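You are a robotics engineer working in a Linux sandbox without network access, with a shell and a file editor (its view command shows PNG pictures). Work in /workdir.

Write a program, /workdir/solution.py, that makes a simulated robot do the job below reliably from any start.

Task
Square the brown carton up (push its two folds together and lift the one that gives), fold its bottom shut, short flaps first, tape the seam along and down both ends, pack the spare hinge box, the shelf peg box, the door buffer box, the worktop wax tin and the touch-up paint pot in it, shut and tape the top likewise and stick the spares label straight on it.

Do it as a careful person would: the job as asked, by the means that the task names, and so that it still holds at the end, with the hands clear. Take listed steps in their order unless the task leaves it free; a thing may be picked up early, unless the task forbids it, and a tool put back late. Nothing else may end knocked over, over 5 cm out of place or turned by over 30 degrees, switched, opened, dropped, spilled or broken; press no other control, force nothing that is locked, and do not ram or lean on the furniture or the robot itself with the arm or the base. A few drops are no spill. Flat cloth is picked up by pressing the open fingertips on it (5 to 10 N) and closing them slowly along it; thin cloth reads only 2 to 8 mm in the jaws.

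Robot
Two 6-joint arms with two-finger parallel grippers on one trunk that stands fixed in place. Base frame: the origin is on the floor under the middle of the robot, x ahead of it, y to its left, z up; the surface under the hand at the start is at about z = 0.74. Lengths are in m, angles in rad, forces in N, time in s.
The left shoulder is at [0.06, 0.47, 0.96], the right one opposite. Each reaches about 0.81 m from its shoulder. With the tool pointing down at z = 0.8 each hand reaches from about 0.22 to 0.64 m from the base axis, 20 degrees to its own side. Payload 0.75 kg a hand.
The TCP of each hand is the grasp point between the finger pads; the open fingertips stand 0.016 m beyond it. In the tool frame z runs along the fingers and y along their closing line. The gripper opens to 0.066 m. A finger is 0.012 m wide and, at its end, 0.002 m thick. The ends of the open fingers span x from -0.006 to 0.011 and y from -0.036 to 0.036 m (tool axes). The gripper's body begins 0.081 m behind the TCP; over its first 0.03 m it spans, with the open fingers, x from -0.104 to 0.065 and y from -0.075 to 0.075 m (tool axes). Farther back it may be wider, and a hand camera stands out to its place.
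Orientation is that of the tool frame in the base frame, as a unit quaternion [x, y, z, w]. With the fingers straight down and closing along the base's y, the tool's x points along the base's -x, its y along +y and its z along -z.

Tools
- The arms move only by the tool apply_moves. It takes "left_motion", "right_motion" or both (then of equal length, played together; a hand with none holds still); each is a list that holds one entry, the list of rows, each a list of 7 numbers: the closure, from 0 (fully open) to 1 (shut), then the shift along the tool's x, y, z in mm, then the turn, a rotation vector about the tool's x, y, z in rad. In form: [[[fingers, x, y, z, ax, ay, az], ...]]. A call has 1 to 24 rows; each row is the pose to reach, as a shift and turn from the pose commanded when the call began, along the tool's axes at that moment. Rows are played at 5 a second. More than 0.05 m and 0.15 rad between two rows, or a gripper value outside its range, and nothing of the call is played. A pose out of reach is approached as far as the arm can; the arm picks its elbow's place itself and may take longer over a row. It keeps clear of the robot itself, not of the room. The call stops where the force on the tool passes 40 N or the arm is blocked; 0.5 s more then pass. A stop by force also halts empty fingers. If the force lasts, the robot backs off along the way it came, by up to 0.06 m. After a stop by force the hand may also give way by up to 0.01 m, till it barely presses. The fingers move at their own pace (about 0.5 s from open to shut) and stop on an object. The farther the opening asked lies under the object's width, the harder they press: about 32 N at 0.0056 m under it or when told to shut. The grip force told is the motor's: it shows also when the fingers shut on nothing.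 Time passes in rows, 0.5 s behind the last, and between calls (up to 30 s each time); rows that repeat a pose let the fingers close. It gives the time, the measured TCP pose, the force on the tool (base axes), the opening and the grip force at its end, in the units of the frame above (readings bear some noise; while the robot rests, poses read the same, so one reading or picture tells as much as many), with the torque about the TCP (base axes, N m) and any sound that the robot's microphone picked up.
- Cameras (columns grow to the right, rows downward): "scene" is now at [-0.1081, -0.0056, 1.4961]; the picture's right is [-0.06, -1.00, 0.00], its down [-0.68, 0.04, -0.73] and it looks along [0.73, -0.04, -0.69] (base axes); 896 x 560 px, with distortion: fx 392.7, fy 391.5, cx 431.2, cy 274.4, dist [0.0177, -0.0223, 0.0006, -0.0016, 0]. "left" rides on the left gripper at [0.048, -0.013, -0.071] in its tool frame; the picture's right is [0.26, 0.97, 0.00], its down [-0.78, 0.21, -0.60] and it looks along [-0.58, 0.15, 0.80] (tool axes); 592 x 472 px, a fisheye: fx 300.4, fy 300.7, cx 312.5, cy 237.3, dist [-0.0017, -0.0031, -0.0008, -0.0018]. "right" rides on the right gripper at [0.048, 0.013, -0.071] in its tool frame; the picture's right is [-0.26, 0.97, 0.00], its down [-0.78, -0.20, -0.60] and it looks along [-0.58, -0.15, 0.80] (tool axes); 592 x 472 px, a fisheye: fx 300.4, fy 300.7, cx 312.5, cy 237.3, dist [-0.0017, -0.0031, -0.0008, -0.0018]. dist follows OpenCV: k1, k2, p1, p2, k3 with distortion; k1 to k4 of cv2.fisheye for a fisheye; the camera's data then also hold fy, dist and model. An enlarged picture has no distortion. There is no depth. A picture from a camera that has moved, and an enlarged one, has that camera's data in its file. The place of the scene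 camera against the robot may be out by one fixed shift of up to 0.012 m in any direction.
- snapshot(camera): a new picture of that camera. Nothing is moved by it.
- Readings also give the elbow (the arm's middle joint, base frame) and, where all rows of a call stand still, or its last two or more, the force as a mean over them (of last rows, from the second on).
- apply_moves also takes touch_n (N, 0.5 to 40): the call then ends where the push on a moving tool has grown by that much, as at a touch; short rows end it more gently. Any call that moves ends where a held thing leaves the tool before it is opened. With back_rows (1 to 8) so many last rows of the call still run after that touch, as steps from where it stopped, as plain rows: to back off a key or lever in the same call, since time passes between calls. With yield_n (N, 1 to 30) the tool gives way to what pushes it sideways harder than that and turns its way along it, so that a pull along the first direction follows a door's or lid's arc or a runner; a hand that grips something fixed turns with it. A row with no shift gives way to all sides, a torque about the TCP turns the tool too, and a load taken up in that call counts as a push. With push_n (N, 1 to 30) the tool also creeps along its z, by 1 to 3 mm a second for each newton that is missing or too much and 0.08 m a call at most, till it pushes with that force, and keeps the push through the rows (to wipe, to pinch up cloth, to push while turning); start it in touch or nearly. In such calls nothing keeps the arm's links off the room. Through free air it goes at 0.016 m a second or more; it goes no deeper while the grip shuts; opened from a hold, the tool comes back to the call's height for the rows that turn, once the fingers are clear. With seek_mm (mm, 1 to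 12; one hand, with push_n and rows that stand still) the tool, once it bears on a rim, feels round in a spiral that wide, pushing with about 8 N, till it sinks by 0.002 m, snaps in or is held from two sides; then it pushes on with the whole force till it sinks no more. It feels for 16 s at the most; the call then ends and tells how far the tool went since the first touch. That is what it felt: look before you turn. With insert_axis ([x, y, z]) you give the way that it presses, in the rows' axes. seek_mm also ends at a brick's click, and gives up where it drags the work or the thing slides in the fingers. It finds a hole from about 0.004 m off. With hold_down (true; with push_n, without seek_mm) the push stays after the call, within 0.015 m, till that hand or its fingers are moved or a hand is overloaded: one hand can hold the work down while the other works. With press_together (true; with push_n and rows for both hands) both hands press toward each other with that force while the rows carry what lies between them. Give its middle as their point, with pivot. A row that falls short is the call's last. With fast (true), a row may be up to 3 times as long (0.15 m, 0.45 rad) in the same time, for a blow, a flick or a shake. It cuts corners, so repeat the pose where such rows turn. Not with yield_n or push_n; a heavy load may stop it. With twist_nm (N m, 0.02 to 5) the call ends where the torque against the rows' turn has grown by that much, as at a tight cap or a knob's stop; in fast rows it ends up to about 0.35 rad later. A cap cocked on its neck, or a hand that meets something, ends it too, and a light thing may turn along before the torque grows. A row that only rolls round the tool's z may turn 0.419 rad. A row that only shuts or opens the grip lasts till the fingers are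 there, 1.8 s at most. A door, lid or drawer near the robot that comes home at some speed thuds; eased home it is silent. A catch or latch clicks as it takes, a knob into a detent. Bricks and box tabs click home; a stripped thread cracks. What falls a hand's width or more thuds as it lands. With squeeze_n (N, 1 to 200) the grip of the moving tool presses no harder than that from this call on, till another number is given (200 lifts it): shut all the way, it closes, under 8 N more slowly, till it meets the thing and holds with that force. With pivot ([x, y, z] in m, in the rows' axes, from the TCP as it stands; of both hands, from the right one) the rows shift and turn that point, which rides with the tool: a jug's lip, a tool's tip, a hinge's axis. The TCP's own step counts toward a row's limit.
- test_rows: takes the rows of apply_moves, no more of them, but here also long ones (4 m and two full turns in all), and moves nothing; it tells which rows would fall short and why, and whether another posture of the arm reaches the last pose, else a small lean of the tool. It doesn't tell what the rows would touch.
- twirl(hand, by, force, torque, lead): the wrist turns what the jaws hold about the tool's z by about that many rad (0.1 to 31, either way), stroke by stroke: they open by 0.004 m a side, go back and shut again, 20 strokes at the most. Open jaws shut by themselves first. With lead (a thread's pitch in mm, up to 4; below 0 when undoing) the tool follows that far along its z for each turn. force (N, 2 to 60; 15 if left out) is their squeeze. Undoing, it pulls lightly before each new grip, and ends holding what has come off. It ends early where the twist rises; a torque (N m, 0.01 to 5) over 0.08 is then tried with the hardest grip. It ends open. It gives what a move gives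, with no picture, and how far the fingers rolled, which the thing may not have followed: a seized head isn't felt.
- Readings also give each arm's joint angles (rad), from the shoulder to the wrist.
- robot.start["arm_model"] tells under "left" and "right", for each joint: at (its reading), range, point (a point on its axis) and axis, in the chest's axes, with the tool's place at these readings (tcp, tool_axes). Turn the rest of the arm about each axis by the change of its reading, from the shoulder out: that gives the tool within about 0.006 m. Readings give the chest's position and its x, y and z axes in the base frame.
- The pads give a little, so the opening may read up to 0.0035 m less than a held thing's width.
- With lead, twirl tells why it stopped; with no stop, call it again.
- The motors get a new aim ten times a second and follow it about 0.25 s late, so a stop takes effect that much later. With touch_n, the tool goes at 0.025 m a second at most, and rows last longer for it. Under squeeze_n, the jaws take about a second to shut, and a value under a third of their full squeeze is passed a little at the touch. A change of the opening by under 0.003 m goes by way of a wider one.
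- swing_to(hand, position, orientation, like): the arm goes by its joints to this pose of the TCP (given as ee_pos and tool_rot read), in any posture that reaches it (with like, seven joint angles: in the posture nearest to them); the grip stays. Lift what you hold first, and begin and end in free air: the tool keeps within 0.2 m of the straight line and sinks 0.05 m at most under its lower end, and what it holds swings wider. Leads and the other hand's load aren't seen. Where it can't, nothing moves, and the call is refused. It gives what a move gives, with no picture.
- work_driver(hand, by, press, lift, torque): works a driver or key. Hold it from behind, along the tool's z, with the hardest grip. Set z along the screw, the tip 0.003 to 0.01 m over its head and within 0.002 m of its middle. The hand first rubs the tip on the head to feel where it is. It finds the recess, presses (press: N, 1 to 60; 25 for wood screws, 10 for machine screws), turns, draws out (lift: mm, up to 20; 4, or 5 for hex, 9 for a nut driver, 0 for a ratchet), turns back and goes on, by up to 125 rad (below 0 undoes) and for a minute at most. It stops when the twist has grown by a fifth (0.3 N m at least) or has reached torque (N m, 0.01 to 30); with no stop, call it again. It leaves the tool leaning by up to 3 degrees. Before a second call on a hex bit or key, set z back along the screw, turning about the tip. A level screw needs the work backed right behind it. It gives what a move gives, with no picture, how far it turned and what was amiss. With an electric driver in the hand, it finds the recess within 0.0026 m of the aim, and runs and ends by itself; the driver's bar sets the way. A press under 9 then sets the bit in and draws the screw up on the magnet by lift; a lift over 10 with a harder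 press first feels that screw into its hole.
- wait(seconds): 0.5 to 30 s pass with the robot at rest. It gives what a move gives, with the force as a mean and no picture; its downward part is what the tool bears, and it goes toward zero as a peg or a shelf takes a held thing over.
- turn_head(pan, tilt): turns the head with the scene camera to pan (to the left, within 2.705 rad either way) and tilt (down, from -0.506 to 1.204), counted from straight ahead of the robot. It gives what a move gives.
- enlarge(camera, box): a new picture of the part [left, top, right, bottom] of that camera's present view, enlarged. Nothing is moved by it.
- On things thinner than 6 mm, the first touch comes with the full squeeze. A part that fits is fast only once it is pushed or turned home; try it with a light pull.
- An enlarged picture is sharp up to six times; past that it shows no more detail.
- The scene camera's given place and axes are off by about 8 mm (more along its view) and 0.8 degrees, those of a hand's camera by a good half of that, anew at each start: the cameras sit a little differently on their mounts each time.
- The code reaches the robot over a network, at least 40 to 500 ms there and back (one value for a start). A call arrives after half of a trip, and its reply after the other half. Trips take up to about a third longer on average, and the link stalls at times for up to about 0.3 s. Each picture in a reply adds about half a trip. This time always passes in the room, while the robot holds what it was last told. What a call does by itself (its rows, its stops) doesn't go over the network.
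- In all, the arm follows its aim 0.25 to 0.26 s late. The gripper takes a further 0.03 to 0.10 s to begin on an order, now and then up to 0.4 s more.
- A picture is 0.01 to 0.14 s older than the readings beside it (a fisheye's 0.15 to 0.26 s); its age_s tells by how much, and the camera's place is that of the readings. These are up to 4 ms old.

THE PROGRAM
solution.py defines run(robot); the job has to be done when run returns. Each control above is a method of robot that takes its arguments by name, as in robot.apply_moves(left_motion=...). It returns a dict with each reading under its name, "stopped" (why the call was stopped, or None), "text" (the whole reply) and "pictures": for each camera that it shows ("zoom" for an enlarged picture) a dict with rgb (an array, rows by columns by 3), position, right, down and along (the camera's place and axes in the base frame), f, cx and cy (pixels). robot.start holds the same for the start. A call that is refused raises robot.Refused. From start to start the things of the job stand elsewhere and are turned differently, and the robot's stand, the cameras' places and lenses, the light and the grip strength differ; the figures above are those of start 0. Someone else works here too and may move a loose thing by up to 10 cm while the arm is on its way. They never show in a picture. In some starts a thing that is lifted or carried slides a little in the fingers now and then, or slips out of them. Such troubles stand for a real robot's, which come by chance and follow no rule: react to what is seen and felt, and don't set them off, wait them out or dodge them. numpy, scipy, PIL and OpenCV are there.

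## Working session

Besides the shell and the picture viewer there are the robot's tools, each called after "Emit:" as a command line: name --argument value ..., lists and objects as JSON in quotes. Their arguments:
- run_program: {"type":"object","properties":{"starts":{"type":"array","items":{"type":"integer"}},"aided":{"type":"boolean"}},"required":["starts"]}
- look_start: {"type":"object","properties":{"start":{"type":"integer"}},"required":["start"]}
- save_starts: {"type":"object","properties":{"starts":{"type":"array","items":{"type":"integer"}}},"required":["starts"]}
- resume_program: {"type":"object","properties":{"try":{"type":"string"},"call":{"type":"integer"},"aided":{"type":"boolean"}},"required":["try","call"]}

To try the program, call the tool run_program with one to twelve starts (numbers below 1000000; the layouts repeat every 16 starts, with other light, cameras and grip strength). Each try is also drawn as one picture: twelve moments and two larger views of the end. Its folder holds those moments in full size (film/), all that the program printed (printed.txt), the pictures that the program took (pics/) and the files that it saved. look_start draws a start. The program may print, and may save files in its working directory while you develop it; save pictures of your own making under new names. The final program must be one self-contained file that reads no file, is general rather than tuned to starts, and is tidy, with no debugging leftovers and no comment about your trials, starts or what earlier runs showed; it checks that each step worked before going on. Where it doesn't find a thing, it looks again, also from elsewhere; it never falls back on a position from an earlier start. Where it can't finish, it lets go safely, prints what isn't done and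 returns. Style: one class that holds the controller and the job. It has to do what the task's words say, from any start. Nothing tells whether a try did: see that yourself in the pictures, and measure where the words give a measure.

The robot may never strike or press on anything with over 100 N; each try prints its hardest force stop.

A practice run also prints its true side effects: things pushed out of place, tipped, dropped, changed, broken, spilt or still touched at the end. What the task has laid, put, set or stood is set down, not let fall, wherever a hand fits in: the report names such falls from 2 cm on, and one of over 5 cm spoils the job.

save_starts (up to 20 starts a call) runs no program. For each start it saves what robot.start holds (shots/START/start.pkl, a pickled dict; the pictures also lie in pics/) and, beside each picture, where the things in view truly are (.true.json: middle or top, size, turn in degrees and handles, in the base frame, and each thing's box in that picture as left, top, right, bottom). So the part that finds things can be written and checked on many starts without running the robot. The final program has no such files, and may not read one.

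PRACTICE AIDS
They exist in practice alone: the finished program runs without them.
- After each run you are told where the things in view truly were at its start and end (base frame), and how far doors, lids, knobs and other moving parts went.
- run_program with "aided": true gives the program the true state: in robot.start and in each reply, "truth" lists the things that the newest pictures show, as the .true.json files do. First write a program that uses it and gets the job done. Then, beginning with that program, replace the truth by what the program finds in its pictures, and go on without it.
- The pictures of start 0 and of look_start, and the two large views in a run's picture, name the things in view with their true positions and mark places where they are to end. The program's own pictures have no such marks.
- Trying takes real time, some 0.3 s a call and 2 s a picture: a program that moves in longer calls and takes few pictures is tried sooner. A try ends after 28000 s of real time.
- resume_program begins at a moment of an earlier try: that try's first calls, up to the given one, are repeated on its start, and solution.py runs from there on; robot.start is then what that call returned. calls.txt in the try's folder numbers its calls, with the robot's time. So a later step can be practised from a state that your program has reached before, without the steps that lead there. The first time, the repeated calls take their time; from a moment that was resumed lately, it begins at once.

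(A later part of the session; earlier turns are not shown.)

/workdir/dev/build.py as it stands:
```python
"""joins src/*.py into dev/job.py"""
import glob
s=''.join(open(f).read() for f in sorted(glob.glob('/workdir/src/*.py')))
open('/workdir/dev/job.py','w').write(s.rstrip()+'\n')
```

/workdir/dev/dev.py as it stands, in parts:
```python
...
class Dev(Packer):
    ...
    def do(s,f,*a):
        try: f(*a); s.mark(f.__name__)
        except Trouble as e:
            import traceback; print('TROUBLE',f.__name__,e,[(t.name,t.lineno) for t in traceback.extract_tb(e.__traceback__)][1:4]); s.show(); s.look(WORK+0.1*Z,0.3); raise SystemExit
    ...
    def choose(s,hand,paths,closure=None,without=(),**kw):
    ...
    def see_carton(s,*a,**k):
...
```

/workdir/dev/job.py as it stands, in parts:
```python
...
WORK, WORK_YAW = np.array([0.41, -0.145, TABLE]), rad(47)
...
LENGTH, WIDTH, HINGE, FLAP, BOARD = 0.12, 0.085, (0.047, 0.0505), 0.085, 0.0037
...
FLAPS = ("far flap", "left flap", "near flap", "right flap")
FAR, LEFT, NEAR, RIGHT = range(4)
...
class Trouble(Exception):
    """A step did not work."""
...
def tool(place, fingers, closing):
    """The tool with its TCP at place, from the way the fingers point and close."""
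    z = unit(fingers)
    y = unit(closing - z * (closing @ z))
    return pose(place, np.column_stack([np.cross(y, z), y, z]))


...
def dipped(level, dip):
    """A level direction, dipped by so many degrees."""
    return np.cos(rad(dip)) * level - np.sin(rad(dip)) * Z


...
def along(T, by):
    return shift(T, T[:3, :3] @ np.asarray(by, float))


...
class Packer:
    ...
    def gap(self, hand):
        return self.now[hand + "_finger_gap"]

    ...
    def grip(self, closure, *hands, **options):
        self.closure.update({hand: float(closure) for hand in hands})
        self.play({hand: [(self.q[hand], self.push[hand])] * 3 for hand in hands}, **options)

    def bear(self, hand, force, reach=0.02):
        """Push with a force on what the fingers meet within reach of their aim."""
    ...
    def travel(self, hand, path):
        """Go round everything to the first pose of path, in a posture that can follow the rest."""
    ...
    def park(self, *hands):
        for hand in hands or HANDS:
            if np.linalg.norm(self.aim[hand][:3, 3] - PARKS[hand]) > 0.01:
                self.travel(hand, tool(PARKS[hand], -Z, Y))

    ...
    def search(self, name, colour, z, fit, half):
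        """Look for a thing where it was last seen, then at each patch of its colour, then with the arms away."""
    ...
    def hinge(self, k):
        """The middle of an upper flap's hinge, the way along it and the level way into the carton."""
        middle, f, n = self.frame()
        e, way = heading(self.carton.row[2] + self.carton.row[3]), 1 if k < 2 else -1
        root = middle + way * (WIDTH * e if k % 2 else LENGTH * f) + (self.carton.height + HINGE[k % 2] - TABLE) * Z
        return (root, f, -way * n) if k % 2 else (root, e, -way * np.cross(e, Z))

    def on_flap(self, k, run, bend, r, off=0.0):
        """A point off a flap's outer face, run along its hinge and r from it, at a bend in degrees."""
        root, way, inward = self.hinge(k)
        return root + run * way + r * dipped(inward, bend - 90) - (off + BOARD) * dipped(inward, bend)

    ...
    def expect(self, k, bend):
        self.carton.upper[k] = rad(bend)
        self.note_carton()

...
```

```bash
cd /workdir; cat src/60_carton.py; cat dev/dev.py; cat solution.py
```

```text
    # ---- seeing the carton ----

    def frame(self):
        """The carton's middle on the table, and the level directions along and across it."""
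        x, y, yaw, _ = self.carton.row
        return np.array([x, y, TABLE]), heading(yaw), heading(yaw + np.pi / 2)

    def faces(self):
        return carton_faces(self.carton.upper, self.carton.lower)

    def solid(self):
        return carton_points(self.faces(), [self.carton.row], self.carton.height)[0]

    def note_carton(self):
        """Enter the carton's body and its upper flaps among the things to keep clear of."""
        solid, level = self.solid(), flat([0, 0, 0], self.carton.row[2])
        body = put(inverse(level), (solid if self.carton.height is None else solid[np.r_[:8, 16:24]]).reshape(-1, 3))
        self.things["carton"] = (along(level, (body.min(axis=0) + body.max(axis=0)) / 2), np.ptp(body, axis=0) / 2)
        for name, face in zip(FLAPS, solid[8:16:2]):
            self.things.pop(name, None)
            if self.carton.height is not None:
                run, rise = face[1] - face[0], face[3] - face[0]
                self.things[name] = (tool(face.mean(axis=0), run, rise), np.array([0.002, FLAP / 2, np.linalg.norm(run) / 2]))

    def see_carton(self, shifted=0.012, turned_by=4, sheared=0, bent=(0, 0, 0, 0), least=0.2):
        """Fit the carton and its upper flaps anew, within so much of where they are thought to be; gives the view."""
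        points = self.solid().reshape(-1, 3)
        middle = (points.min(axis=0) + points.max(axis=0)) / 2
        view = self.look(middle, 0.25 + shifted)
        spread = [shifted, shifted, rad(turned_by), rad(sheared) + 1e-4]
        row, fit = fit_carton(view, self.faces(), self.carton.row, self.carton.height, spread)
        if any(bent):
            for k in np.flatnonzero(bent):
                self.carton.upper[k] = fit_flap(view, self.carton, row, k, bent[k])
            row, fit = fit_carton(view, self.faces(), row, self.carton.height, np.minimum(spread, [0.008, 0.008, 0.05, 0.07]))
        if fit < least:
            raise Trouble("the carton is not as it should be")
        self.carton.row = row
        self.note_carton()
        return view

    def find_carton(self):
        """Look widely for the carton; while it is open, it may lie or stand."""
        if self.carton is None:
            self.carton = SimpleNamespace(row=np.array([0.42, -0.2, rad(-85), rad(2)]), height=None, upper=np.zeros(4), lower=np.zeros(4))
            self.see_carton(0.15, 40)
        else:
            self.see_carton(0.11, 25)
        self.see_carton(0.006, 2)

    # ---- moving the carton ----

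    def together(self, paths, closure, push):
        """The hands meet the carton at the second poses of their paths, take it along and leave it for the last."""
        if not paths:
            raise Trouble("the carton is out of reach")
        for hand, path in paths.items():
            self.closure[hand] = float(closure)
            self.travel(hand, path)
        self.see_carton(0.006, 2)
        push = {hand: np.broadcast_to(push[hand], (len(path) - 2, 3)) for hand, path in paths.items()}
        self.move({hand: path[1] for hand, path in paths.items()}, step=0.005)
        self.move({hand: path[1:-1] for hand, path in paths.items()}, step=0.012, turn=0.06, push=push)
        self.move({hand: path[-2:] for hand, path in paths.items()}, step=0.01)

    def pinch(self, frames, spins, closure, turns, dips):
        """Press the long walls between the hands, and take the point between them through frames, spinning it."""
        paths, push = {}, {}
        for hand, side in zip(HANDS, (1, -1)):
            choices, wall = [], side * (WIDTH + BOARD) * Y
            for turn, dip, roll in product(turns, dips, (1, -1)):
                way = heading(side * rad(turn - 90))
                T = tip(wall, way, roll * np.cross(Z, way))
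                path = [F @ turned(turned(T, np.cross(Z, way), rad(dip) * np.cos(spin) ** 3, wall), Y, spin, wall)
                        for F, spin in zip(frames, spins)]
                choices.append([shift(path[0], side * 0.03 * frames[0][:3, 1])] + path + [shift(path[-1], side * 0.03 * frames[-1][:3, 1])])
            paths[hand] = self.choose(hand, choices, closure, ("carton", *FLAPS, *HANDS), near=0.012)
            push[hand] = [-side * 5 * F[:3, 1] for F in frames]
        self.together(paths, closure, push)

    def slide(self, place, yaw, within=0.012):
        """Slide the standing carton to a place."""
        for _ in range(4):
            z = max(self.carton.height - 0.025, UPRIGHT + 0.005)
            here, goal = flat([*self.carton.row[:2], z], self.carton.row[2]), flat([*place[:2], z], yaw)
            if steps(here, goal, within, 6 * within) == 1:
                return
            self.pinch([between(here, goal, t) for t in np.linspace(0, 1, 5)], np.zeros(5), 1, (0, 25, 45), (25, 35, 45))
            self.carton.row[:3] = *place[:2], yaw
            self.note_carton()
            self.park()
            self.see_carton(0.035, 12, 4)
        raise Trouble("the carton does not follow the hands")

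    def turn_over(self):
        """Lift the carton between the hands, turn it end over end and stand it on its taped bottom."""
        middle, yaw = self.frame()[0], self.carton.row[2]
        heights = [INVERTED - 0.028, *[0.935] * 9, UPRIGHT + 0.04, UPRIGHT + 0.027]
        frames, spins = [flat([*middle[:2], z], yaw) for z in heights], np.r_[0, np.linspace(0, np.pi, 9), np.pi, np.pi]
        try:
            self.pinch(frames, spins, 0, (0,), (18, 26))
        except NoRoom:
            self.pinch(frames, -spins, 0, (0,), (18, 26))
        self.carton.height, self.carton.row[3] = UPRIGHT, np.pi - self.carton.row[3]
        self.carton.upper, self.carton.lower = self.carton.lower, self.carton.upper
        self.note_carton()
        self.park()
        self.see_carton(0.04, 10, 3, (10, 10, 10, 10))

    # ---- squaring it up ----

    def stopping_paths(self, middle, yaw):
        """For a lying carton there, the choices for the hand that stops its left fold."""
        a, b = heading(yaw), heading(yaw + np.pi / 2)
        stops = []
        for turn, dip, roll in product((0, 20, 35), (50, 58), (1, -1)):
            way = heading(yaw + rad(turn))
            T = resting(tip(middle - 0.14 * a - 0.035 * b, dipped(way, dip), roll * way), TABLE, 0)
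            stops.append([shift(T, 0.04 * Z), T, shift(T, 0.016 * a)])
        return stops

    def pressing_paths(self, middle, yaw, angle):
        """The choices for the hand that pushes the right fold toward the left one and lifts it."""
        a, b = heading(yaw), heading(yaw + np.pi / 2)
        folds = [middle + (LENGTH + 0.173 * np.cos(t)) * a - 0.035 * b + max(0.16 * np.sin(t) - 0.0056, 0) * Z
                 for t in np.linspace(angle, rad(90), 12)]
        arcs = [[resting(tip(fold, dipped(way, dip), roll * way), fold[2], 0) for fold in folds]
                for way, dip, roll in product((-a, -heading(yaw - rad(20))), (58, 66), (1, -1))]
        return [[shift(arc[0], 0.016 * a + 0.04 * Z), shift(arc[0], 0.016 * a)] + arc for arc in arcs]

    def raising_paths(self, middle, yaw, angle):
        """The choices for taking the lying tube by a short flap and standing it on end; hung by the left one, it opens further."""
        a, b = heading(yaw), heading(yaw + np.pi / 2)
        wall = np.array([np.cos(angle), 0, np.sin(angle)])
        lying = pose(middle + BOARD * Z, np.column_stack([a, b, Z]))
        f, n = heading(WORK_YAW), heading(WORK_YAW + np.pi / 2)
        standing = pose(WORK + WIDTH * n + (INVERTED - TABLE) * Z, np.column_stack([-f, -Z, -n]))
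        lying, standing = along(lying, WIDTH * wall), along(standing, WIDTH * wall)
        roof, balls = (pose(WIDTH * wall), np.array([LENGTH, INVERTED - TABLE, BOARD / 2])), hand_balls(0.55)
        grips = [(-1, up, slant) for slant, up in product((42, 50, 58), (0.05, 0.035, 0.02))]
        grips += [(1, up, slant) for slant, up in product((42, 50), (0, -0.012, -0.025))]
        paths = []
        for (side, up, slant), roll, swing in product(grips, (-1, 1), (0.4, 0, -0.4)):
            fingers = np.cos(rad(slant)) * Y - np.sin(rad(slant)) * wall
            grip = tool([side * (LENGTH + BOARD / 2), -0.115, 0] + up * wall, fingers, roll * np.cross(Y, wall))
            clear = shift(grip, 0.03 * wall - 0.04 * Y)
            if all((box_distance(*roof, put(between(grip, clear, t), balls[:, :3])) > balls[:, 3]).all() for t in (0, 0.3, 0.6)):
                way, end = [lying, shift(lying, 0.03 * Z)], turned(standing, Z, rad(12) * (side < 0), WORK + WIDTH * n + LENGTH * f)
                for t, z in zip(np.linspace(0, 1, 7)[1:], (0.9, 0.92, 0.925, 0.925, 0.92, 0.895)):
                    T = between(lying, end, t)
                    way.append(shift(turned(T, Z, swing * np.sin(np.pi * t), T[:3, 3]), (z - T[2, 3]) * Z))
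                paths.append([lying @ clear] + [T @ grip for T in way + [end]] + [end @ clear])
        return paths

    def rate_site(self, middle, yaw):
        """How well the flat carton could be squared up there."""
        sheet = put(flat(middle, yaw), np.mgrid[-0.12:0.291:0.041, -0.135:0.136:0.045, 0.01:1].reshape(3, -1).T)
        if min(box_distance(*box, sheet).min() for name, box in self.things.items() if name != "carton") < 0.008:
            return -1.0
        if sheet[:, 0].min() < self.edge:
            return -1.0
        worst = 1.0
        for hand, closure, paths in (("left", 1, self.stopping_paths(middle, yaw)), ("right", 1, self.pressing_paths(middle, yaw, rad(2))),
                                     ("right", 0.55, self.raising_paths(middle, yaw, rad(39)))):
            best = -1.0
            for path in paths:
                best = max(best, self.rate(hand, path, closure, ("carton", *HANDS), 0.012))
                if best >= worst:
                    break
            worst = min(worst, best)
            if worst < 0.3:
                break
        return worst

    def lay_ready(self):
        """Slide the flat carton to where both hands can work on it."""
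        self.find_carton()
        sites = [(np.array([x, y, TABLE]), rad(yaw)) for x, y, yaw
                  in product((0.47, 0.45, 0.49, 0.43, 0.51, 0.415, 0.4), (-0.13, -0.11, -0.155, -0.09, -0.18), (-90, -80, -72, -100))]
        best, most = None, 0.3
        for site in sites:
            score = self.rate_site(*site)
            if score > most:
                best, most = site, score + 0.02
            if most > 0.85:
                break
        if best is None:
            raise Trouble("there is no room to open the carton")
        for _ in range(4):
            here, goal = flat(self.frame()[0], self.carton.row[2]), flat(*best)
            if steps(here, goal, 0.008, rad(3)) == 1:
                return
            paths = {}
            for hand, x, side in (("left", -0.07, 1), ("right", 0.21, -1)):
                touches = [resting(tip([x, 0, 0], dipped(heading(way), dip), roll * heading(way + np.pi / 2)), 0.008, 0)
                           for dip, way, roll in product((75, 60, 45, 35), rad([60 - 35 * side, 90 - 35 * side]), (1, -1))]
                with suppress(Trouble):
                    paths[hand] = self.choose(hand, [[shift(here @ T, 0.04 * Z), here @ T, goal @ T, shift(goal @ T, 0.04 * Z)]
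                                                     for T in touches], 1, ("carton", *HANDS), near=0.012)
            self.together(paths, 1, {hand: -7 * Z for hand in paths})
            self.carton.row[:3] = *best[0][:2], best[1]
            self.note_carton()
            self.park()
            self.see_carton(*((0.03, 8) if len(paths) == 2 else (0.12, 45)))
            self.see_carton(0.006, 2)

    def push_folds(self):
        """Push the two folds together and lift the right one, till the tube is nearly square."""
        (middle, a, _), (yaw, angle) = self.frame(), self.carton.row[2:]
        paths = {}
        for hand, choices in (("left", self.stopping_paths(middle, yaw)), ("right", self.pressing_paths(middle, yaw, angle))):
            paths[hand] = self.choose(hand, choices, 1, ("carton", *HANDS), near=0.012)
            self.closure[hand] = 1.0
            self.travel(hand, paths[hand])
        self.see_carton(0.006, 2, 3)
        for hand in HANDS if angle < rad(4) else ["left"]:
            self.touch_table(hand, paths[hand][1])
            paths[hand] = [shift(T, (self.at(hand)[2, 3] - paths[hand][1][2, 3]) * Z) for T in paths[hand]]
        stop, arc = paths.values()
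        self.move({"left": stop[1:], "right": arc[1:3]}, step=0.004)
        softness = max(GIVE @ (levers(hand, self.q[hand], put(self.aim[hand], TIP * Z)) @ a) ** 2 for hand in HANDS)
        forces = np.interp(np.linspace(angle, rad(90), 12), rad([14, 28, 45, 65]), [min(27, FARTHEST_LEAD / softness), 19, 11, 6])
        self.move({"left": stop[2:] * 12, "right": arc[2:]}, step=0.006,
                  push={"left": np.outer(forces, a) - 6 * Z, "right": np.outer(forces, -a)})
        self.call("wait", seconds=15)
        self.move({"left": stop[2:] * 3, "right": arc[-3:-8:-2]}, step=0.01, push={"left": -3 * Z})
        self.move({"left": stop[1::-1], "right": [shift(arc[-7], 0.045 * a), shift(arc[-7], 0.06 * a + 0.04 * Z)]}, step=0.01)
        self.carton.row[3] = rad(42)
        self.note_carton()
        self.park()
        self.see_carton(0.03, 10, 41)
        self.see_carton(0.006, 2, 3)
        if self.carton.row[3] < rad(32):
            raise Trouble("the carton has not opened far enough")

    def stand_up(self):
        """Take the tube by a flap and stand it on its top."""
        angle = self.carton.row[3] + rad(6)
        path = self.choose("right", self.raising_paths(self.frame()[0], *self.carton.row[2:]), 0.55, ("carton",), near=0.012)
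        self.closure["right"] = 0.55
        self.travel("right", path)
        self.see_carton(0.006, 2, 3)
        self.go("right", path[1], step=0.01)
        self.grip(1, "right")
        self.see_carton(0.006, 2, 5)
        if self.gap("right") < 0.0008:
            raise Trouble("the flap is not in the jaws")
        self.go("right", path[2:-2], step=0.02, turn=0.07)
        self.go("right", path[-2], step=0.005)
        wanted = WORK + WIDTH * (heading(WORK_YAW + np.pi / 2) - heading(WORK_YAW + angle))
        self.carton.row, self.carton.height = np.array([*wanted[:2], WORK_YAW, angle]), INVERTED
        self.grip(0.55, "right")
        self.go("right", path[-1], step=0.012)
        self.note_carton()
        self.park("right")
        self.see_carton(0.04, 15, 15)
"""development wrapper round job.Packer: state per call, truth, debug pictures"""
import sys,os,glob,pickle,json,time; sys.path.insert(0,'/workdir/dev')
import build
from job import *
import job
np.set_printoptions(precision=4,suppress=True,linewidth=170)
from base import project as proj0
D=np.radians
class Dev(Packer):
    verbose=False
    SKIP=('robot','now','n','_v')
    def __init__(s,robot,resume=None):
        s.n=0; s.truth={}; s.st={}
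        Packer.__init__(s,robot); s.settruth(robot.start)
        if resume and robot.start['clock']>0:
            s.n=resume[1]; st={}
            with open(glob.glob(f'/workdir/runs/{resume[0]}*/state.pkl')[0],'rb') as fh:
                while True:
                    try: k,v=pickle.load(fh); st[k]=v
                    except Exception: break
            for k in sorted(st):
                if k<s.n:
                    with open('state.pkl','ab') as g: pickle.dump((k,st[k]),g)
            s.__dict__.update(pickle.loads(st[s.n]))
    def settruth(s,r):
        if isinstance(r.get('truth'),list):
            s.truth={t['name']:t for t in r['truth']}; s.st.setdefault('seen',{}).update(s.truth)
    def save(s):
        with open('state.pkl','ab') as f: pickle.dump((s.n,pickle.dumps({k:v for k,v in s.__dict__.items() if k not in s.SKIP})),f)
    def call(s,name,**kw):
        s.n+=1; r=Packer.call(s,name,**kw)
        if name in('snapshot','enlarge'): s.settruth(r)
        s.save()
        if s.__class__.watch and name in('apply_moves','wait') and sys._getframe(2).f_code.co_name!='travel' and sys._getframe(1).f_code.co_name!='travel':
            now=s.now; s.view(s.__class__.watch[0],s.__class__.watch[1],True); s.now=now; fr=[sys._getframe(k) for k in range(1,6) if len(__import__('inspect').stack(0))>k]
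            fr=next((f for f in fr if f.f_code.co_name not in('play','move','go','by','grip','call')),fr[-1]); s.brief(f'{fr.f_code.co_name[:6]}:{fr.f_lineno}')
        return r
    watch=None
    def brief(s,tag):
        T=s.truth; c=T.get('brown carton'); inv=s.carton.height!=UPRIGHT; names=('left','front','right','back') if inv else ('right','front','left','back')
        fl=' '.join('-' if v is None else f'{v:.0f}' for v in [T.get(f'brown carton {n} {"bottom" if inv else "top"} flap',{}).get('now') for n in names])
        h=' '.join(f"{h[0]}{(s.lag(h)*1000).round().astype(int).tolist()}F{np.round(s.now[h+'_ft_force']).astype(int).tolist()}".replace(' ','') for h in HANDS if np.linalg.norm(s.aim[h][:3,3]-PARKS[h])>0.02)
        print(f"{s.n} {tag} {s.carterr()} [{fl}] {h}",*re.findall(r"heard:.*",s.now['text']))
    def look(s,middle,half):
        v=Packer.look(s,middle,half)
        with open('views.pkl','ab') as f: pickle.dump(SimpleNamespace(eye=v.eye,f=v.f,centre=v.centre,size=v.size,table=s.table_tones,n=s.n,truth=s.truth,q={h:s.joints(h) for h in HANDS},gap={h:s.gap(h) for h in HANDS},middle=middle,half=half),f)
        s._v=v; return v
    def do(s,f,*a):
        try: f(*a); s.mark(f.__name__)
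        except Trouble as e:
            import traceback; print('TROUBLE',f.__name__,e,[(t.name,t.lineno) for t in traceback.extract_tb(e.__traceback__)][1:4]); s.show(); s.look(WORK+0.1*Z,0.3); raise SystemExit
    def mark(s,tag): s.save(); print(f'== {tag} [{s.n}]')
    def show(s,tag='',hands=HANDS):
        o=f'[{s.n}] {tag}'
        for h in ([hands] if isinstance(hands,str) else hands):
            o+=f' | {h[0]} {s.at(h)[:3,3].round(3)} e{(s.lag(h)*1000).round(1)} {np.degrees(np.linalg.norm(turn_between(s.at(h),s.aim[h]))):.1f}d F{np.round(s.now[h+"_ft_force"])} g{s.gap(h)*1000:.1f}'
        for l in s.now['text'].split('\n'):
            if not l.startswith(('clock','left_','right_','chest','head pan','left joints','right joints','stops so')) and 'f, cx and cy' not in l: o+=' // '+l
        print(o)
    def view(s,P,half=0.3,quiet=False):
        pic=s.st.get('scenepic')
        if pic is None: pic=s.st['scenepic']={k:v for k,v in s.call('snapshot',camera='scene')['pictures']['scene'].items() if k!='rgb'}
        uv=proj0(pic,P)[0]; w=half*pic['f']/np.linalg.norm(np.array(P)-pic['position']); h=w*0.75
        z=s.call('enlarge',camera='scene',box=[int(v) for v in (max(uv[0]-w,0),max(uv[1]-h,0),min(uv[0]+w,896),min(uv[1]+h,560))])
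        if not quiet: s.tsum()
        return z['pictures']['zoom']
    def tsum(s):
        T=s.truth; g=lambda n:T.get("brown carton "+n,{}).get("now"); c=T.get("brown carton")
        f=lambda e:" ".join(k[0].upper()+str(g(k+" "+e+" flap")) for k in ("left","right","front","back") if g(k+" "+e+" flap") is not None)
        print(f"   T[{s.n}] wall",s.wall(),"| bot",f("bottom"),"| top",f("top"),"|","" if not c else (c["centre"],c["yaw"],c["tilt"]))
    def wall(s):
        g=lambda n:s.truth.get("brown carton "+n,{}).get("now")
        return g("left wall") or g("right wall") or (g("back wall") and round(180-g("back wall"),1))
    def true_things(s):
        for n,t in s.st['seen'].items():
            if 'size' in t and 'centre' in t and not n.startswith('brown') and n!='spares label':
                s.things[n]=(flat(t['centre'],D(t['yaw'])),np.array(t['size'])/2)
    def lying(s):
        t=s.truth['brown carton']; a=heading(D(t['yaw'])); return np.array([*t['centre'][:2],0.74]),a,np.cross(Z,a)
    def choose(s,hand,paths,closure=None,without=(),**kw):
        try: return Packer.choose(s,hand,paths,closure,without,**kw)
        except Trouble:
            names=['table']+[n for n in s.things if n not in without]+['other']
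            for p in paths[:4*s.verbose]:
                room,tr=best_track(hand,p)
                c=None if tr is None else s.clearances(hand,tr,closure,('table',*without)).min(axis=0)
                print('# room',round(room,2),None if tr is None else (len(tr),{n:round(float(v),3) for n,v in zip(names,c) if v<0.01}))
            raise
    def see_carton(s,*a,**k):
        k0=k.get('least',0.2); t0=time.time()
        try: v=Packer.see_carton(s,*a,**k)
        finally:
            v=s.__dict__.pop('_v'); 
            lines=carton_points(carton_lines(v,s.faces(),s.carton.row,s.carton.height),[s.carton.row],s.carton.height)[0]
            s.overlay(v,lines); r=s.carton.row
            print(f'[{s.n}] C {r[0]:.3f} {r[1]:.3f} {np.degrees(r[2]):.0f} {np.degrees(r[3]):.0f} f{edge_fit(v,lines):.2f} {s.carterr()}{s.flaperr()}')
        return v
    def overlay(s,v,lines):
        im=v.rgb.copy()
        for l in project(v,lines): cv2.line(im,tuple((l[0]*16).astype(int)),tuple(((l[0]+0.4*(l[1]-l[0]))*16).astype(int)),(0,255,255),1,cv2.LINE_AA,4)
        cv2.imwrite(f'o{s.n:04d}.jpg',im[...,::-1])
    def flaperr(s):
        if s.carton.height is None: return ''
        inv=s.carton.height==INVERTED; names=('left','front','right','back') if inv else ('right','front','left','back')
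        t=[s.truth.get(f'brown carton {n} {"bottom" if inv else "top"} flap',{}).get('now') for n in names]
        return ' |'+' '.join(f'{np.degrees(b):.0f}/'+('-' if v is None else f'{v:.0f}') for b,v in zip(s.carton.upper,t))
    def carterr(s):
        t=s.truth.get('brown carton')
        if t is None: return '?'
        x,y,yaw,ph=s.carton.row; w=s.wall()
        if s.carton.height is None: return f"e{(x-t['centre'][0])*1000:.0f},{(y-t['centre'][1])*1000:.0f},{np.degrees(yaw)-t['yaw']:.0f} w{w} t{t['tilt']}"
        d=min((np.array([x,y])+k*(WIDTH*heading(yaw+ph)+BOARD/2*heading(yaw+np.pi/2))[:2]-t['centre'][:2] for k in (1,-1)),key=np.linalg.norm)
        return f"e{d[0]*1000:.0f},{d[1]*1000:.0f},{np.degrees(wrap(yaw-D(t['yaw']),np.pi)):.0f} w{w} t{t['tilt']}"
    def report(s):
        for n,(T,h) in s.things.items():
            t=s.st.get('seen',{}).get({'tape gun':'blue tape gun'}.get(n,n))
            if n=='tape gun': T=s.gun
            if n=='label feeder': t=s.st.get('seen',{}).get('spares label'); T=s.label@flat([0,0,0],-np.pi/2)
            if t and 'centre' in t: print(n[:12],((T[:3,3]-t['centre'])*1000).round(1)[:2],round(float(np.degrees(wrap(yaw_of(T)-D(t['yaw']),np.pi))),1),end='; ')
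        print('edge',round(s.edge,3),round(s.left_edge,3),'leaflet',s.things['leaflet'][0][:2,3].round(2),round(np.degrees(yaw_of(s.things['leaflet'][0]))),s.things['leaflet'][1].round(2))
    def rate_site(s,m,y):
        r=Packer.rate_site(s,m,y)
        return r
    def touch_table(s,h,T):
        try: return Packer.touch_table(s,h,T)
        finally: print(f'[{s.n}] touch {h} {T[:2,3].round(2)} z {(finger_ends(s.at(h),s.gap(h))[:,2].min()-0.74)*1000:.1f} lag {s.lag(h)[2]*1000:.1f} F {np.round(s.now[h+"_ft_force"])}')
import sys; sys.path.insert(0,'/workdir/dev')
from dev import *
def run(robot):
    s=Dev(robot,('090_start13',261))
    s.do(s.stand_up); s.do(s.square); Dev.watch=(WORK+0.15*Z,0.3); s.do(s.slide,WORK,WORK_YAW); s.do(s.shut_short_flaps)
```

```bash
cd /workdir; grep -n "^def \|^class " -A1 src/10_geom.py src/20_vision.py | grep -v "^--" | cut -c1-190; cat src/90_job.py
```

```text
src/10_geom.py:2:class Trouble(Exception):
src/10_geom.py-3-    """A step did not work."""
src/10_geom.py:6:class NoRoom(Trouble):
src/10_geom.py-7-    """No way was found to do a step; nothing has moved."""
src/10_geom.py:10:class Slip(Trouble):
src/10_geom.py-11-    """What a hand held has left it."""
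src/10_geom.py:16:def unit(v):
src/10_geom.py-17-    return np.asarray(v, float) / np.linalg.norm(v)
src/10_geom.py:20:def heading(yaw):
src/10_geom.py-21-    return np.array([np.cos(yaw), np.sin(yaw), 0.0])
src/10_geom.py:24:def wrap(angle, period=2 * np.pi):
src/10_geom.py-25-    return (angle + period / 2) % period - period / 2
src/10_geom.py:28:def pose(place, axes=np.eye(3)):
src/10_geom.py-29-    T = np.eye(4)
src/10_geom.py:34:def flat(place, yaw):
src/10_geom.py-35-    return pose(place, Rotation.from_rotvec(yaw * Z).as_matrix())
src/10_geom.py:38:def yaw_of(T):
src/10_geom.py-39-    return np.arctan2(T[1, 0], T[0, 0])
src/10_geom.py:42:def tool(place, fingers, closing):
src/10_geom.py-43-    """The tool with its TCP at place, from the way the fingers point and close."""
src/10_geom.py:49:def tip(place, fingers, closing, side=0.0):
src/10_geom.py-50-    """Likewise with the fingertips at place, or the one that stands side off the middle."""
src/10_geom.py:54:def dipped(level, dip):
src/10_geom.py-55-    """A level direction, dipped by so many degrees."""
src/10_geom.py:59:def shift(T, by):
src/10_geom.py-60-    return pose(T[:3, 3] + by, T[:3, :3])
src/10_geom.py:63:def along(T, by):
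src/10_geom.py-64-    return shift(T, T[:3, :3] @ np.asarray(by, float))
src/10_geom.py:67:def turned(T, axis, angle, about):
src/10_geom.py-68-    R = Rotation.from_rotvec(axis * angle).as_matrix()
src/10_geom.py:72:def nudge(change, about=np.zeros(3)):
src/10_geom.py-73-    """The motion by a shift and a turn about a point, six numbers in all."""
src/10_geom.py:78:def put(T, points):
src/10_geom.py-79-    return np.asarray(points, float) @ T[:3, :3].T + T[:3, 3]
src/10_geom.py:82:def inverse(T):
src/10_geom.py-83-    return np.linalg.inv(T)
src/10_geom.py:86:def turn_between(A, B):
src/10_geom.py-87-    return Rotation.from_matrix(B[:3, :3] @ A[:3, :3].T).as_rotvec()
src/10_geom.py:90:def between(A, B, t):
src/10_geom.py-91-    R = Rotation.from_rotvec(turn_between(A, B) * t).as_matrix()
src/10_geom.py:95:def steps(A, B, step, turn):
src/10_geom.py-96-    far = np.linalg.norm(A[:3, 3] - B[:3, 3]) / step
src/10_geom.py:100:def box_distance(T, half, points):
src/10_geom.py-101-    out = np.abs((points - T[:3, 3]) @ T[:3, :3]) - half
src/10_geom.py:107:def links(hand, q):
src/10_geom.py-108-    """Elbow, wrist, forearm axes and tool axes for one or many sets of joint angles."""
src/10_geom.py:117:def forward(hand, q):
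src/10_geom.py-118-    _, wrist, _, axes = links(hand, q)
src/10_geom.py:122:def postures(hand, T):
src/10_geom.py-123-    """The two sets of joint angles that give a tool pose; none if it is too far."""
src/10_geom.py:138:def nearest_posture(hand, T, q):
src/10_geom.py-139-    """The posture for a tool pose with the wrist bent the same way as in q, if there is one."""
src/10_geom.py:143:def leeway(q):
src/10_geom.py-144-    """How far a posture is from the joints' ends and from the stretched arm, in rad."""
src/10_geom.py:148:def follow(hand, path, q):
src/10_geom.py-149-    """The postures along a path of poses, from q on, and their least leeway."""
src/10_geom.py:162:def best_track(hand, path):
src/10_geom.py-163-    tracks = [follow(hand, path, q) for q in postures(hand, path[0])]
src/10_geom.py:167:def levers(hand, q, point):
src/10_geom.py-168-    """Rows that turn a force at point into the torque on each joint."""
src/10_geom.py:175:def sag(hand, q):
src/10_geom.py-176-    """How far the arm's own weight bends each joint."""
src/10_geom.py:186:def hand_balls(closure):
src/10_geom.py-187-    """The gripper as balls (x, y, z, radius) in the tool frame."""
src/10_geom.py:196:def finger_ends(T, gap=JAW):
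src/10_geom.py-197-    return put(T, np.vstack([(FINGER[:4] + gap / 2 * Y) * [1, side, 1] for side in (1, -1)]))
src/10_geom.py:200:def resting(T, z, gap=JAW):
src/10_geom.py-201-    """A tool pose raised or lowered till its fingertips reach down to z."""
src/10_geom.py:205:def arm_balls(hand, q, balls):
src/10_geom.py-206-    """Middles and radii of the arm's balls for many postures, given those that ride with the tool."""
src/20_vision.py:5:def view_of(picture):
src/20_vision.py-6-    eye = pose(picture["position"], np.transpose([picture["right"], picture["down"], picture["along"]]))
src/20_vision.py:11:def project(view, points):
src/20_vision.py-12-    local = (points - view.eye[:3, 3]) @ view.eye[:3, :3]
src/20_vision.py:16:def sight(view, pixels, z):
src/20_vision.py-17-    """Where the rays through pixels meet the level plane at z."""
src/20_vision.py:23:def pixels_per_metre(view, point):
src/20_vision.py-24-    return view.f / ((point - view.eye[:3, 3]) @ view.eye[:3, 2])
src/20_vision.py:27:def sample(image, pixels):
src/20_vision.py-28-    """The values of an image at pixels; zero outside it."""
src/20_vision.py:35:def tones(rgb):
src/20_vision.py-36-    """Logarithms of red over green, of blue over green and of green."""
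src/20_vision.py:41:def coloured(view, colour):
src/20_vision.py-42-    """The pixels of a colour, told by their tone against that of the table."""
src/20_vision.py:46:def blobs(mask, join, least):
src/20_vision.py-47-    """The pixels of each patch of a mask with more than least of them, largest first; join bridges print."""
src/20_vision.py:55:def with_print(view, pixels, scale):
src/20_vision.py-56-    """The pixels of a coloured thing with its white stripes and its shaded rim."""
src/20_vision.py:64:def extent(pixels):
src/20_vision.py-65-    """How far a set of pixels reaches in each direction of the compass."""
src/20_vision.py:69:def block(size):
src/20_vision.py-70-    return np.array(list(product((-0.5, 0.5), repeat=3))) * size
src/20_vision.py:73:def drum(diameter, height, count=36):
src/20_vision.py-74-    rim = np.array([heading(a) for a in np.linspace(0, 2 * np.pi, count, endpoint=False)]) * diameter / 2
src/20_vision.py:78:def fit_outline(sights, starts, doubt):
src/20_vision.py-79-    """The pose, within doubt of one of the starts, at which convex parts have the outlines seen, and the misfit.
src/20_vision.py:95:def outline(view, points, margin=0.0):
src/20_vision.py-96-    """The mask of a convex solid, grown by a margin in metres."""
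src/20_vision.py:102:def still_there(view, colour, points):
src/20_vision.py-103-    """Whether a colour fills what shows of the outline of a solid, and keeps within it."""
src/20_vision.py:110:def edge_field(view, blur):
src/20_vision.py-111-    """Nearness to an edge, faint or strong, as harmonics of the edge's direction."""
src/20_vision.py:125:def edge_support(view, lines, blur=1.0):
src/20_vision.py-126-    """For short lines in the room (..., 2, 3), how well each lies on an edge of the picture: about 0 to 1."""
src/20_vision.py:135:def fit_edges(view, model, start, spread, tries=1500):
src/20_vision.py-136-    """The parameters, within spread of start, that lay the lines of model best on the picture's edges.
src/20_vision.py:157:def dashes(edges, length=0.012):
src/20_vision.py-158-    """Edges cut into short lines."""
src/20_vision.py:163:def rims(faces):
src/20_vision.py-164-    return dashes([edge for face in faces for edge in zip(face, np.roll(face, 1, axis=0))])
src/20_vision.py:167:def unhidden(view, points, faces):
src/20_vision.py-168-    """Which points the camera sees past some parallelograms."""
src/20_vision.py:175:def finger_marks(view, T, gap):
src/20_vision.py-176-    """The fingertips that show as dark wedges near where they should: their places on the tool and in the picture."""
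src/20_vision.py:199:def fit_errors(sightings, touches):
src/20_vision.py-200-    """The errors of both arms' joints and of the camera's place, from fingertips seen and touches on the table."""
src/20_vision.py:220:def carton_faces(upper, lower):
src/20_vision.py-221-    """The outer and inner faces of the walls, then of the upper and the lower flaps, each far, left, near, right.
src/20_vision.py:243:def carton_points(points, rows, height):
src/20_vision.py-244-    """Model points in the room for each row (x, y, yaw, angle); with no height of its middle, the carton lies."""
src/20_vision.py:254:def carton_lines(view, faces, row, height, only=slice(None)):
src/20_vision.py-255-    """The edges of the faces, or only of some, that the camera can see."""
src/20_vision.py:260:def fit_carton(view, faces, row, height, spread):
src/20_vision.py-261-    """Where the carton is, within spread of row, and how well its edges that no arm hides fit there."""
src/20_vision.py:269:def fit_flap(view, carton, row, k, spread):
src/20_vision.py-270-    """The bend of an upper flap, within spread degrees of what it is thought to be."""
src/20_vision.py:280:def edge_fit(view, lines, least=30, blur=1):
src/20_vision.py-281-    """The mean support of the lines that no arm hides; few lines count for less."""

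    # ---- the job ----

    def withdraw(self):
        """Put back what the hands still hold, and bring them clear."""
        for hand in HANDS[::-1]:
            with suppress(Trouble):
                self.settle(hand)
                held = self.held.get(hand)
                if held and self.gap(hand) > 0.01:
                    self.by(hand, 0.03 * Z, step=0.012)
                    self.set_down(hand, [shift(held.home, 0.06 * Z), held.home])
            self.held.pop(hand, None)
            self.load.pop(hand, None)
            self.nose[hand] = TIP * Z
            with suppress(Trouble):
                self.grip(min(self.closure[hand], 0.6), hand)
            with suppress(Trouble):
                if np.linalg.norm(self.at(hand)[:3, 3] - PARKS[hand]) > 0.03:
                    self.back_off(hand)
        self.park()

    def attempt(self, step, *arguments, tries=4):
        """Do a step; after trouble, draw back, look at everything anew and try again."""
        for left in range(tries - 1, -1, -1):
            try:
                return step(*arguments)
            except Trouble as trouble:
                print(f"{step.__name__}: {trouble}")
                self.withdraw()
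                if not left or isinstance(trouble, NoRoom) and left < tries - 1:
                    raise
                self.survey()
```

```bash
cd /workdir; grep -n "def " dev/steps.py; sed -n '/^== square/,$p' runs/091*/printed.txt | cut -c1-200
```

```text
2:def park(s):
6:def flatbox(s,C,a,h=0.013): s.things['carton']=(flat(C+0.085*a+h/2*Z,np.arctan2(a[1],a[0])),np.array([0.205,0.135,h/2]))
7:def crack(s,C,a,b,top=40):
16:def foldhand(O,a,ph,hmin=0.13):
20:def kframe(p,a,h): return pose(p,np.column_stack([a,h,np.cross(a,h)]))
21:def standup(s,C,a,b,ph,goal,a1):
35:def tube(s,base=0.74):
40:def flap_pt(Hn,m,ang,r,off=0.0):
42:def tubethings(s,c,a,e,zh=0.925):
46:def shortpath(s,Hf,w,m,fwd,zh,top=100,d0=0.03):
57:def ang(s,n): return s.st['seen']['brown carton '+n]['now']
58:def wedgepath(Hn,m,top,w):
65:def farcrease(Hn,m,e,tilt=30,side=33):
73:def gunat(P,pitch,fwd):
76:def takegun(s,G):
80:def roller(s): return put(s.at('right'),s.nose['right'])
81:def holdpose(p,f,el): return tip(p,f*np.cos(D(el))-Z*np.sin(D(el)),np.cross(Z,f))
82:def geo(s,top=0.931):
85:def rshow(s,tag,O,f):
89:def guntruth(s,guess=None):
93:    def res(x):
98:def gunpose(P,pitch,fwd): return gunat(P,pitch,fwd)@inverse(GRIP)
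99:def fixgun(s):
102:def tshow(s,tag,half=0.16,V=None):
107:def sounds(s): 
111:def handlook(s,hand,target,places,half=0.1,off=(0,0,0)):
120:def putgun(s,G):
123:def flippaths(C0,f0,C1,f1,sense,hand,roll,el=14,lift=0.935):
126:    def at(C,f,t,el,out):
== square [297]
== slide [297]
[300] C 0.402 -0.144 43 87 f0.33 e0,0,-0 w87.3 t90 |-2/-0 0/-1 0/1 -2/-1
303 hold_c:1428 e0,0,-0 w87.3 t90 [-0 -1 1 -1] l[-3,-2,1]F[0,0,1]
305 bear:710 e0,-1,-0 w87.3 t90 [-0 -1 1 -1] l[-3,-2,-3]F[1,-2,10]
307 bear:710 e0,-1,-0 w87.3 t90 [-0 -1 1 -1] l[-3,-1,1]F[1,-2,12]
310 crease:1489 e-11,-13,-1 w87.2 t90 [-0 -8 125 -1] l[4,5,-2]F[2,1,12] r[2,2,2]F[0,0,5]
312 crease:1494 e-5,-9,-0 w87.2 t90 [-0 -8 125 -1] l[-2,1,-2]F[1,-1,10] r[2,5,3]F[5,7,2]
314 crease:1494 e-2,-10,-0 w86.9 t88 [-0 -4 134 -1] l[-3,0,-1]F[0,1,1] r[2,6,4]F[0,0,2]
316 crease:1494 e-1,-9,-0 w86.9 t89 [-0 -4 134 -1] l[-4,0,-2]F[0,-1,0] r[1,4,4]F[1,2,2]
318 crease:1494 e-1,-8,-0 w86.3 t88 [-0 -3 142 -1] l[-4,-1,-1]F[0,-1,0] r[3,3,5]F[2,2,-1]
320 crease:1494 e-1,-9,-0 w86.0 t89 [-0 -3 154 -1] l[-2,0,-1]F[-1,0,0] r[3,3,5]F[2,2,0]
322 crease:1496 e-1,-8,-1 w85.6 t89 [-0 -2 154 -1] l[-2,0,-1]F[-1,0,0] r[3,2,5]F[1,1,-1]
324 crease:1500 e-1,-8,-1 w87.2 t89 [-0 -2 126 -1] l[-2,0,-1]F[1,0,2] r[4,2,6]F[-2,-2,1]
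326 crease:1502 e-1,-8,-1 w87.7 t89 [-0 -2 102 -1] l[-2,0,-1]F[0,0,0] r[2,0,4]F[-1,0,-1]
329 true_u:631 e-1,-8,-1 w87.7 t89 [-0 -2 102 -1] l[-2,0,-1]F[0,-1,1] r[1,0,-2]F[0,1,2]
331 shut_s:1534 e37,-74,41 w87.7 t90 [22 -2 102 -1] l[-4,-1,-1]F[0,0,0] r[1,0,3]F[3,1,2]
333 shut_s:1534 e37,-75,41 w87.7 t90 [22 -2 102 -1] l[-4,-1,-1]F[0,0,0] r[1,0,2]F[1,1,9]
335 shut_s:1535 e37,-75,41 w87.7 t90 [22 -2 102 -1] l[-4,-1,-1]F[0,0,2] r[1,0,0]F[1,1,7]
337 shut_s:1536 e37,-77,42 w87.7 t90 [16 -2 102 -1] l[-4,-1,-1]F[0,0,1] r[0,0,-1]F[-4,-4,-2]
339 let_ca:1438 e37,-77,42 w87.7 t90 [16 -2 102 -1] l[-4,-1,-1]F[-1,0,1] r[0,0,-1]F[-4,-4,-2]
341 let_ca:1439 e37,-77,42 w87.7 t90 [16 -2 102 -1] l[-5,-5,21]F[-1,0,-2] r[0,0,-1]F[-3,-4,-2]
[346] C 0.402 -0.144 43 87 f-0.01 e37,-77,42 wNone t90 |59/- -5/- 44/- -2/-
TROUBLE shut_short_flaps the carton is not as it should be [('shut_short_flaps', 1540), ('see_carton', 91), ('see_carton', 1170)]
[346]  | l [0.302 0.5   1.082] e[2.  0.2 2.3] 2.7d F[ 1. -0.  1.] g65.8 | r [ 0.26  -0.66   1.101] e[ 0.5 -0.1  0.7] 0.5d F[-1.  1. -1.] g0.4
```

```bash
cd /workdir; sed -n 184,211p src/10_geom.py; sed -n 218,284p src/20_vision.py; cat dev/mont.py; cat dev/ov.py
```

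```text
def hand_balls(closure):
    """The gripper as balls (x, y, z, radius) in the tool frame."""
    g = JAW / 2 * (1 - closure)
    pairs = [(0.002, g + 0.002, 0.009, 0.007), (0.002, g + 0.007, -0.012, 0.012), (0, g + 0.012, -0.035, 0.018),
             (0, g + 0.014, -0.062, 0.024), (0, 0.047, -0.108, 0.031)]
    middle = [(0, 0, -0.11, 0.036), (0.05, 0, -0.08, 0.017), (-0.05, 0, -0.125, 0.022), (-0.083, 0, -0.108, 0.03),
              (0, 0, -0.155, 0.036), (0, 0, -HAND, 0.042)]
    return np.array([(x, k * y, z, r) for x, y, z, r in pairs for k in (1, -1)] + middle)


def finger_ends(T, gap=JAW):
    return put(T, np.vstack([(FINGER[:4] + gap / 2 * Y) * [1, side, 1] for side in (1, -1)]))


def resting(T, z, gap=JAW):
    """A tool pose raised or lowered till its fingertips reach down to z."""
    return shift(T, (z - finger_ends(T, gap)[:, 2].min()) * Z)


def arm_balls(hand, q, balls):
    """Middles and radii of the arm's balls for many postures, given those that ride with the tool."""
    elbow, wrist, _, axes = links(hand, q)
    riding = wrist[:, None] + (balls[:, :3] + HAND * Z) @ axes.transpose(0, 2, 1)
    fore = elbow[:, None] + np.array([0, 0.2, 0.4, 0.6, 0.8])[:, None] * (wrist - elbow)[:, None]
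    return np.concatenate([riding, fore], axis=1), np.r_[balls[:, 3], 0.055, 0.045, 0.04, 0.04, 0.04]

# ---- the carton ----

def carton_faces(upper, lower):
    """The outer and inner faces of the walls, then of the upper and the lower flaps, each far, left, near, right.

    A corner is (a, b, height), and lies in the plan at the complex place a + b exp(i angle between the walls).
    """
    faces = []
    for end, bends in ((0, [0] * 4), (1, upper), (-1, lower)):
        for side, bend in enumerate(bends):
            long, way = side % 2, 1 if side < 2 else -1
            run, out = np.array([[1, 0, 0], [1j * way, 0, 0]] if long else [[0, 1, 0], [0, -1j * way, 0]])
            middle = way * (WIDTH * Y if long else LENGTH * X)
            run = run * ((LENGTH if long else WIDTH) - 0.003 * abs(end))
            if end:
                root = middle + end * HINGE[long] * Z
                rise = FLAP * (end * np.cos(bend) * Z - np.sin(bend) * out)
                out = np.cos(bend) * out + end * np.sin(bend) * Z
            else:
                root, rise = middle - HINGE[long] * Z, 2 * HINGE[long] * Z
            face = np.array([root - run, root + run, root + run + rise, root - run + rise])
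            faces += [face + BOARD * out, face]
    return np.array(faces)


def carton_points(points, rows, height):
    """Model points in the room for each row (x, y, yaw, angle); with no height of its middle, the carton lies."""
    x, y, yaw, angle = np.reshape(np.transpose(rows), (4, -1) + (1,) * (points.ndim - 1))
    plan, z = points[..., 0] + points[..., 1] * np.exp(1j * angle), points[..., 2].real
    if height is None:
        plan = plan + WIDTH * np.exp(1j * angle)
        plan, z, height = plan.real + 1j * z, plan.imag, TABLE + BOARD
    plan = plan * np.exp(1j * yaw)
    return np.stack(np.broadcast_arrays(plan.real + x, plan.imag + y, z + height), axis=-1)


def carton_lines(view, faces, row, height, only=slice(None)):
    """The edges of the faces, or only of some, that the camera can see."""
    lines, solid = rims(faces[only]), carton_points(faces, [row], height)[0]
    return lines[unhidden(view, carton_points(lines, [row], height)[0].mean(axis=1), solid)]


def fit_carton(view, faces, row, height, spread):
    """Where the carton is, within spread of row, and how well its edges that no arm hides fit there."""
    tries = int(np.clip(np.prod(1 + np.array(spread) / [0.008, 0.008, 0.06, 0.12]) * 2, 600, 20000))
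    for stride, spread, tries in ((4, spread, tries), (1, np.minimum(spread, [0.005, 0.005, 0.04, 0.06]), 300)):
        lines = carton_lines(view, faces, row, height)[::stride]
        row, _ = fit_edges(view, lambda rows: carton_points(lines, rows, height), row, spread, tries)
    return row, edge_fit(view, carton_points(lines, [row], height)[0])


def fit_flap(view, carton, row, k, spread):
    """The bend of an upper flap, within spread degrees of what it is thought to be."""

    def fit(bend):
        faces = carton_faces(np.where(np.arange(4) == k, bend, carton.upper), carton.lower)
        lines = carton_lines(view, faces, row, carton.height, slice(8 + 2 * k, 10 + 2 * k))
        return edge_fit(view, carton_points(lines, [row], carton.height)[0], blur=2)

    return max(carton.upper[k] + rad(np.arange(-spread, spread + 1, 1.5)), key=fit)


def edge_fit(view, lines, least=30, blur=1):
    """The mean support of the lines that no arm hides; few lines count for less."""
    free = sample(~view.hidden, project(view, lines.mean(axis=1)))
    return edge_support(view, lines[free], blur).sum() / max(free.sum(), least)

import sys,glob,re
from PIL import Image, ImageDraw
# mont.py run pattern(s) [cols] [width]
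run=sorted(glob.glob(f'/workdir/runs/{sys.argv[1]}*'))[-1] if sys.argv[1]!='last' else sorted(glob.glob('/workdir/runs/*'),key=lambda d:int(d.split('/')[-1].split('_')[0]))[-1]
sel=sys.argv[2]; cols=int(sys.argv[3]) if len(sys.argv)>3 else 3; w=int(sys.argv[4]) if len(sys.argv)>4 else 560
fs=sorted(glob.glob(run+'/pics/*.png'),key=lambda f:int(f.split('/')[-1].split('_')[0]))
if sel=='film': fs=sorted(glob.glob(run+'/film/*.png'))
elif sel=='all': fs=[f for f in fs if not f.split('/')[-1].startswith('000')]
elif sel in('zoom','scene','left','right'): fs=[f for f in fs if sel in f.split('/')[-1] and not f.split('/')[-1].startswith('000')]
elif sel.startswith('-'): fs=fs[int(sel):]
else:
    want=set()
    for a in sel.split(','):
        if '-' in a: x,y=a.split('-'); want|=set(range(int(x),int(y)+1))
        else: want.add(int(a))
    fs=[f for f in fs if int(f.split('/')[-1].split('_')[0]) in want]
ims=[Image.open(f).convert('RGB') for f in fs]; ims=[i.resize((w,int(i.height*w/i.width)),Image.LANCZOS) for i in ims]
h=max(i.height for i in ims); W=Image.new('RGB',(w*min(cols,len(ims)),h*((len(ims)+cols-1)//cols)))
for k,(i,f) in enumerate(zip(ims,fs)):
    ImageDraw.Draw(i).text((3,3),f.split('/')[-1][:-4],fill=(255,255,0),stroke_width=1,stroke_fill=(0,0,0)); W.paste(i,((k%cols)*w,(k//cols)*h))
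W.save('/workdir/tmp/m.png'); print(run,len(ims),W.size)
import sys,glob,cv2,numpy as np
# ov.py run(or last) sel cols width : overlays o*.jpg ; sel = -N | a-b | a,b
runs=sorted(glob.glob('/workdir/runs/*'),key=lambda d:int(d.split('/')[-1].split('_')[0]))
run=runs[-1] if sys.argv[1]=='last' else [r for r in runs if r.split('/')[-1].startswith(sys.argv[1])][-1]
fs=sorted(glob.glob(run+'/o*.jpg')); sel=sys.argv[2]; num=lambda f:int(f[-8:-4])
if sel.startswith('-'): fs=fs[int(sel):]
elif sel!='all': fs=[f for f in fs if any(int(p.split('-')[0])<=num(f)<=int(p.split('-')[-1]) for p in sel.split(','))]
cols=int(sys.argv[3]); w=int(sys.argv[4]); h=int(w*0.8); W=np.zeros((h*((len(fs)+cols-1)//cols),w*cols,3),np.uint8)
for k,f in enumerate(fs):
    i=cv2.imread(f); s=min(w/i.shape[1],h/i.shape[0]); i=cv2.resize(i,None,fx=s,fy=s,interpolation=cv2.INTER_AREA)[:h,:w]; cv2.putText(i,str(num(f)),(4,16),0,0.55,(0,255,255),2)
    W[k//cols*h:k//cols*h+i.shape[0],k%cols*w:k%cols*w+i.shape[1]]=i
cv2.imwrite('/workdir/tmp/m.png',W); print(run,len(fs))
```

```bash
cd /workdir; cat > /tmp/ed.py <<'EOF'
import re,sys
def sub(fn,a,b,cnt=1):
    p='/workdir/src/'+fn+'.py'; s=open(p).read()
    assert s.count(a)>=1,('missing',a[:60])
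    assert cnt!=1 or s.count(a)==1,('many',a[:60])
    open(p,'w').write(s.replace(a,b))
def method(fn,name,new):
    p='/workdir/src/'+fn+'.py'; s=open(p).read()
    m=re.search(r'^(    |)def '+name+r'\(.*?(?=^\1def |^\1# ----|^class |\Z)',s,re.S|re.M); assert m,name
    tail='' if m.end()==len(s) else '\n' if m.group(1) else '\n\n'
    open(p,'w').write(s[:m.start()]+(new.strip('\n')+'\n'+tail if new.strip() else '')+s[m.end():])
EOF
cp /tmp/ed.py dev/ed.py
cat > /tmp/e.py <<'EOF'
import sys; sys.path.insert(0,'/workdir/dev')
from ed import *
method('70_flaps','hold_carton','''
    def hold_carton(self):
        """The left hand grips the left flap, bent outward, and presses the carton on the table."""
        _, _, inward = self.hinge(LEFT)
        bends = np.minimum([-34, -42, -26], self.bend(LEFT) - 4)
        paths = []
        for bend, run, roll in product(bends, (0.02, 0.06), (1, -1)):
            holds = [tool(self.on_flap(LEFT, run, t, FLAP - 0.016, -BOARD / 2), dipped(inward, 90 + bend), roll * inward)
                     for t in (self.bend(LEFT), bend)]
            paths.append([along(holds[0], [0, 0, -0.055])] + holds)
        path = self.choose("left", paths, 0, (FLAPS[LEFT], "right"))
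        self.closure["left"] = 0.0
        self.travel("left", path)
        self.see_carton(0.006, 2)
        self.go("left", path[1], step=0.012)
        self.closure["left"] = 0.6
        self.go("left", path[2], step=0.008)
        self.grip(1, "left")
        if self.gap("left") < 0.0008:
            raise Trouble("the flap is not in the jaws")
        self.bear("left", -6 * Z, 0.012)
        self.expect(LEFT, -np.degrees(np.arccos(-path[2][2, 2])))
        self.see_carton(0.012, 4, 3)
        return path[1::-1]
''')
method('70_flaps','let_carton_go','''
    def let_carton_go(self, way_out):
        self.go("left", self.aim["left"])
        self.grip(0, "left")
        self.go("left", way_out, step=0.012)
        self.expect(LEFT, self.bend(LEFT) + 25)
        self.park("left")
''')
EOF
python3 /tmp/e.py
cat > solution.py <<'EOF'
import sys; sys.path.insert(0,'/workdir/dev')
from dev import *
def run(robot):
    s=Dev(robot,('091_start13',297))
    Dev.watch=(WORK+0.15*Z,0.3)
    go=s.go
    def go2(hand,path,**k):
        if hand=='right' and isinstance(path,list) and len(path)>6:
            for i in range(0,len(path),2): go(hand,path[i:i+2],**k)
        else: go(hand,path,**k)
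    s.go=go2; Dev.SKIP+=('go',)
    s.do(s.shut_short_flaps)
EOF
```

```text
(no output)
```

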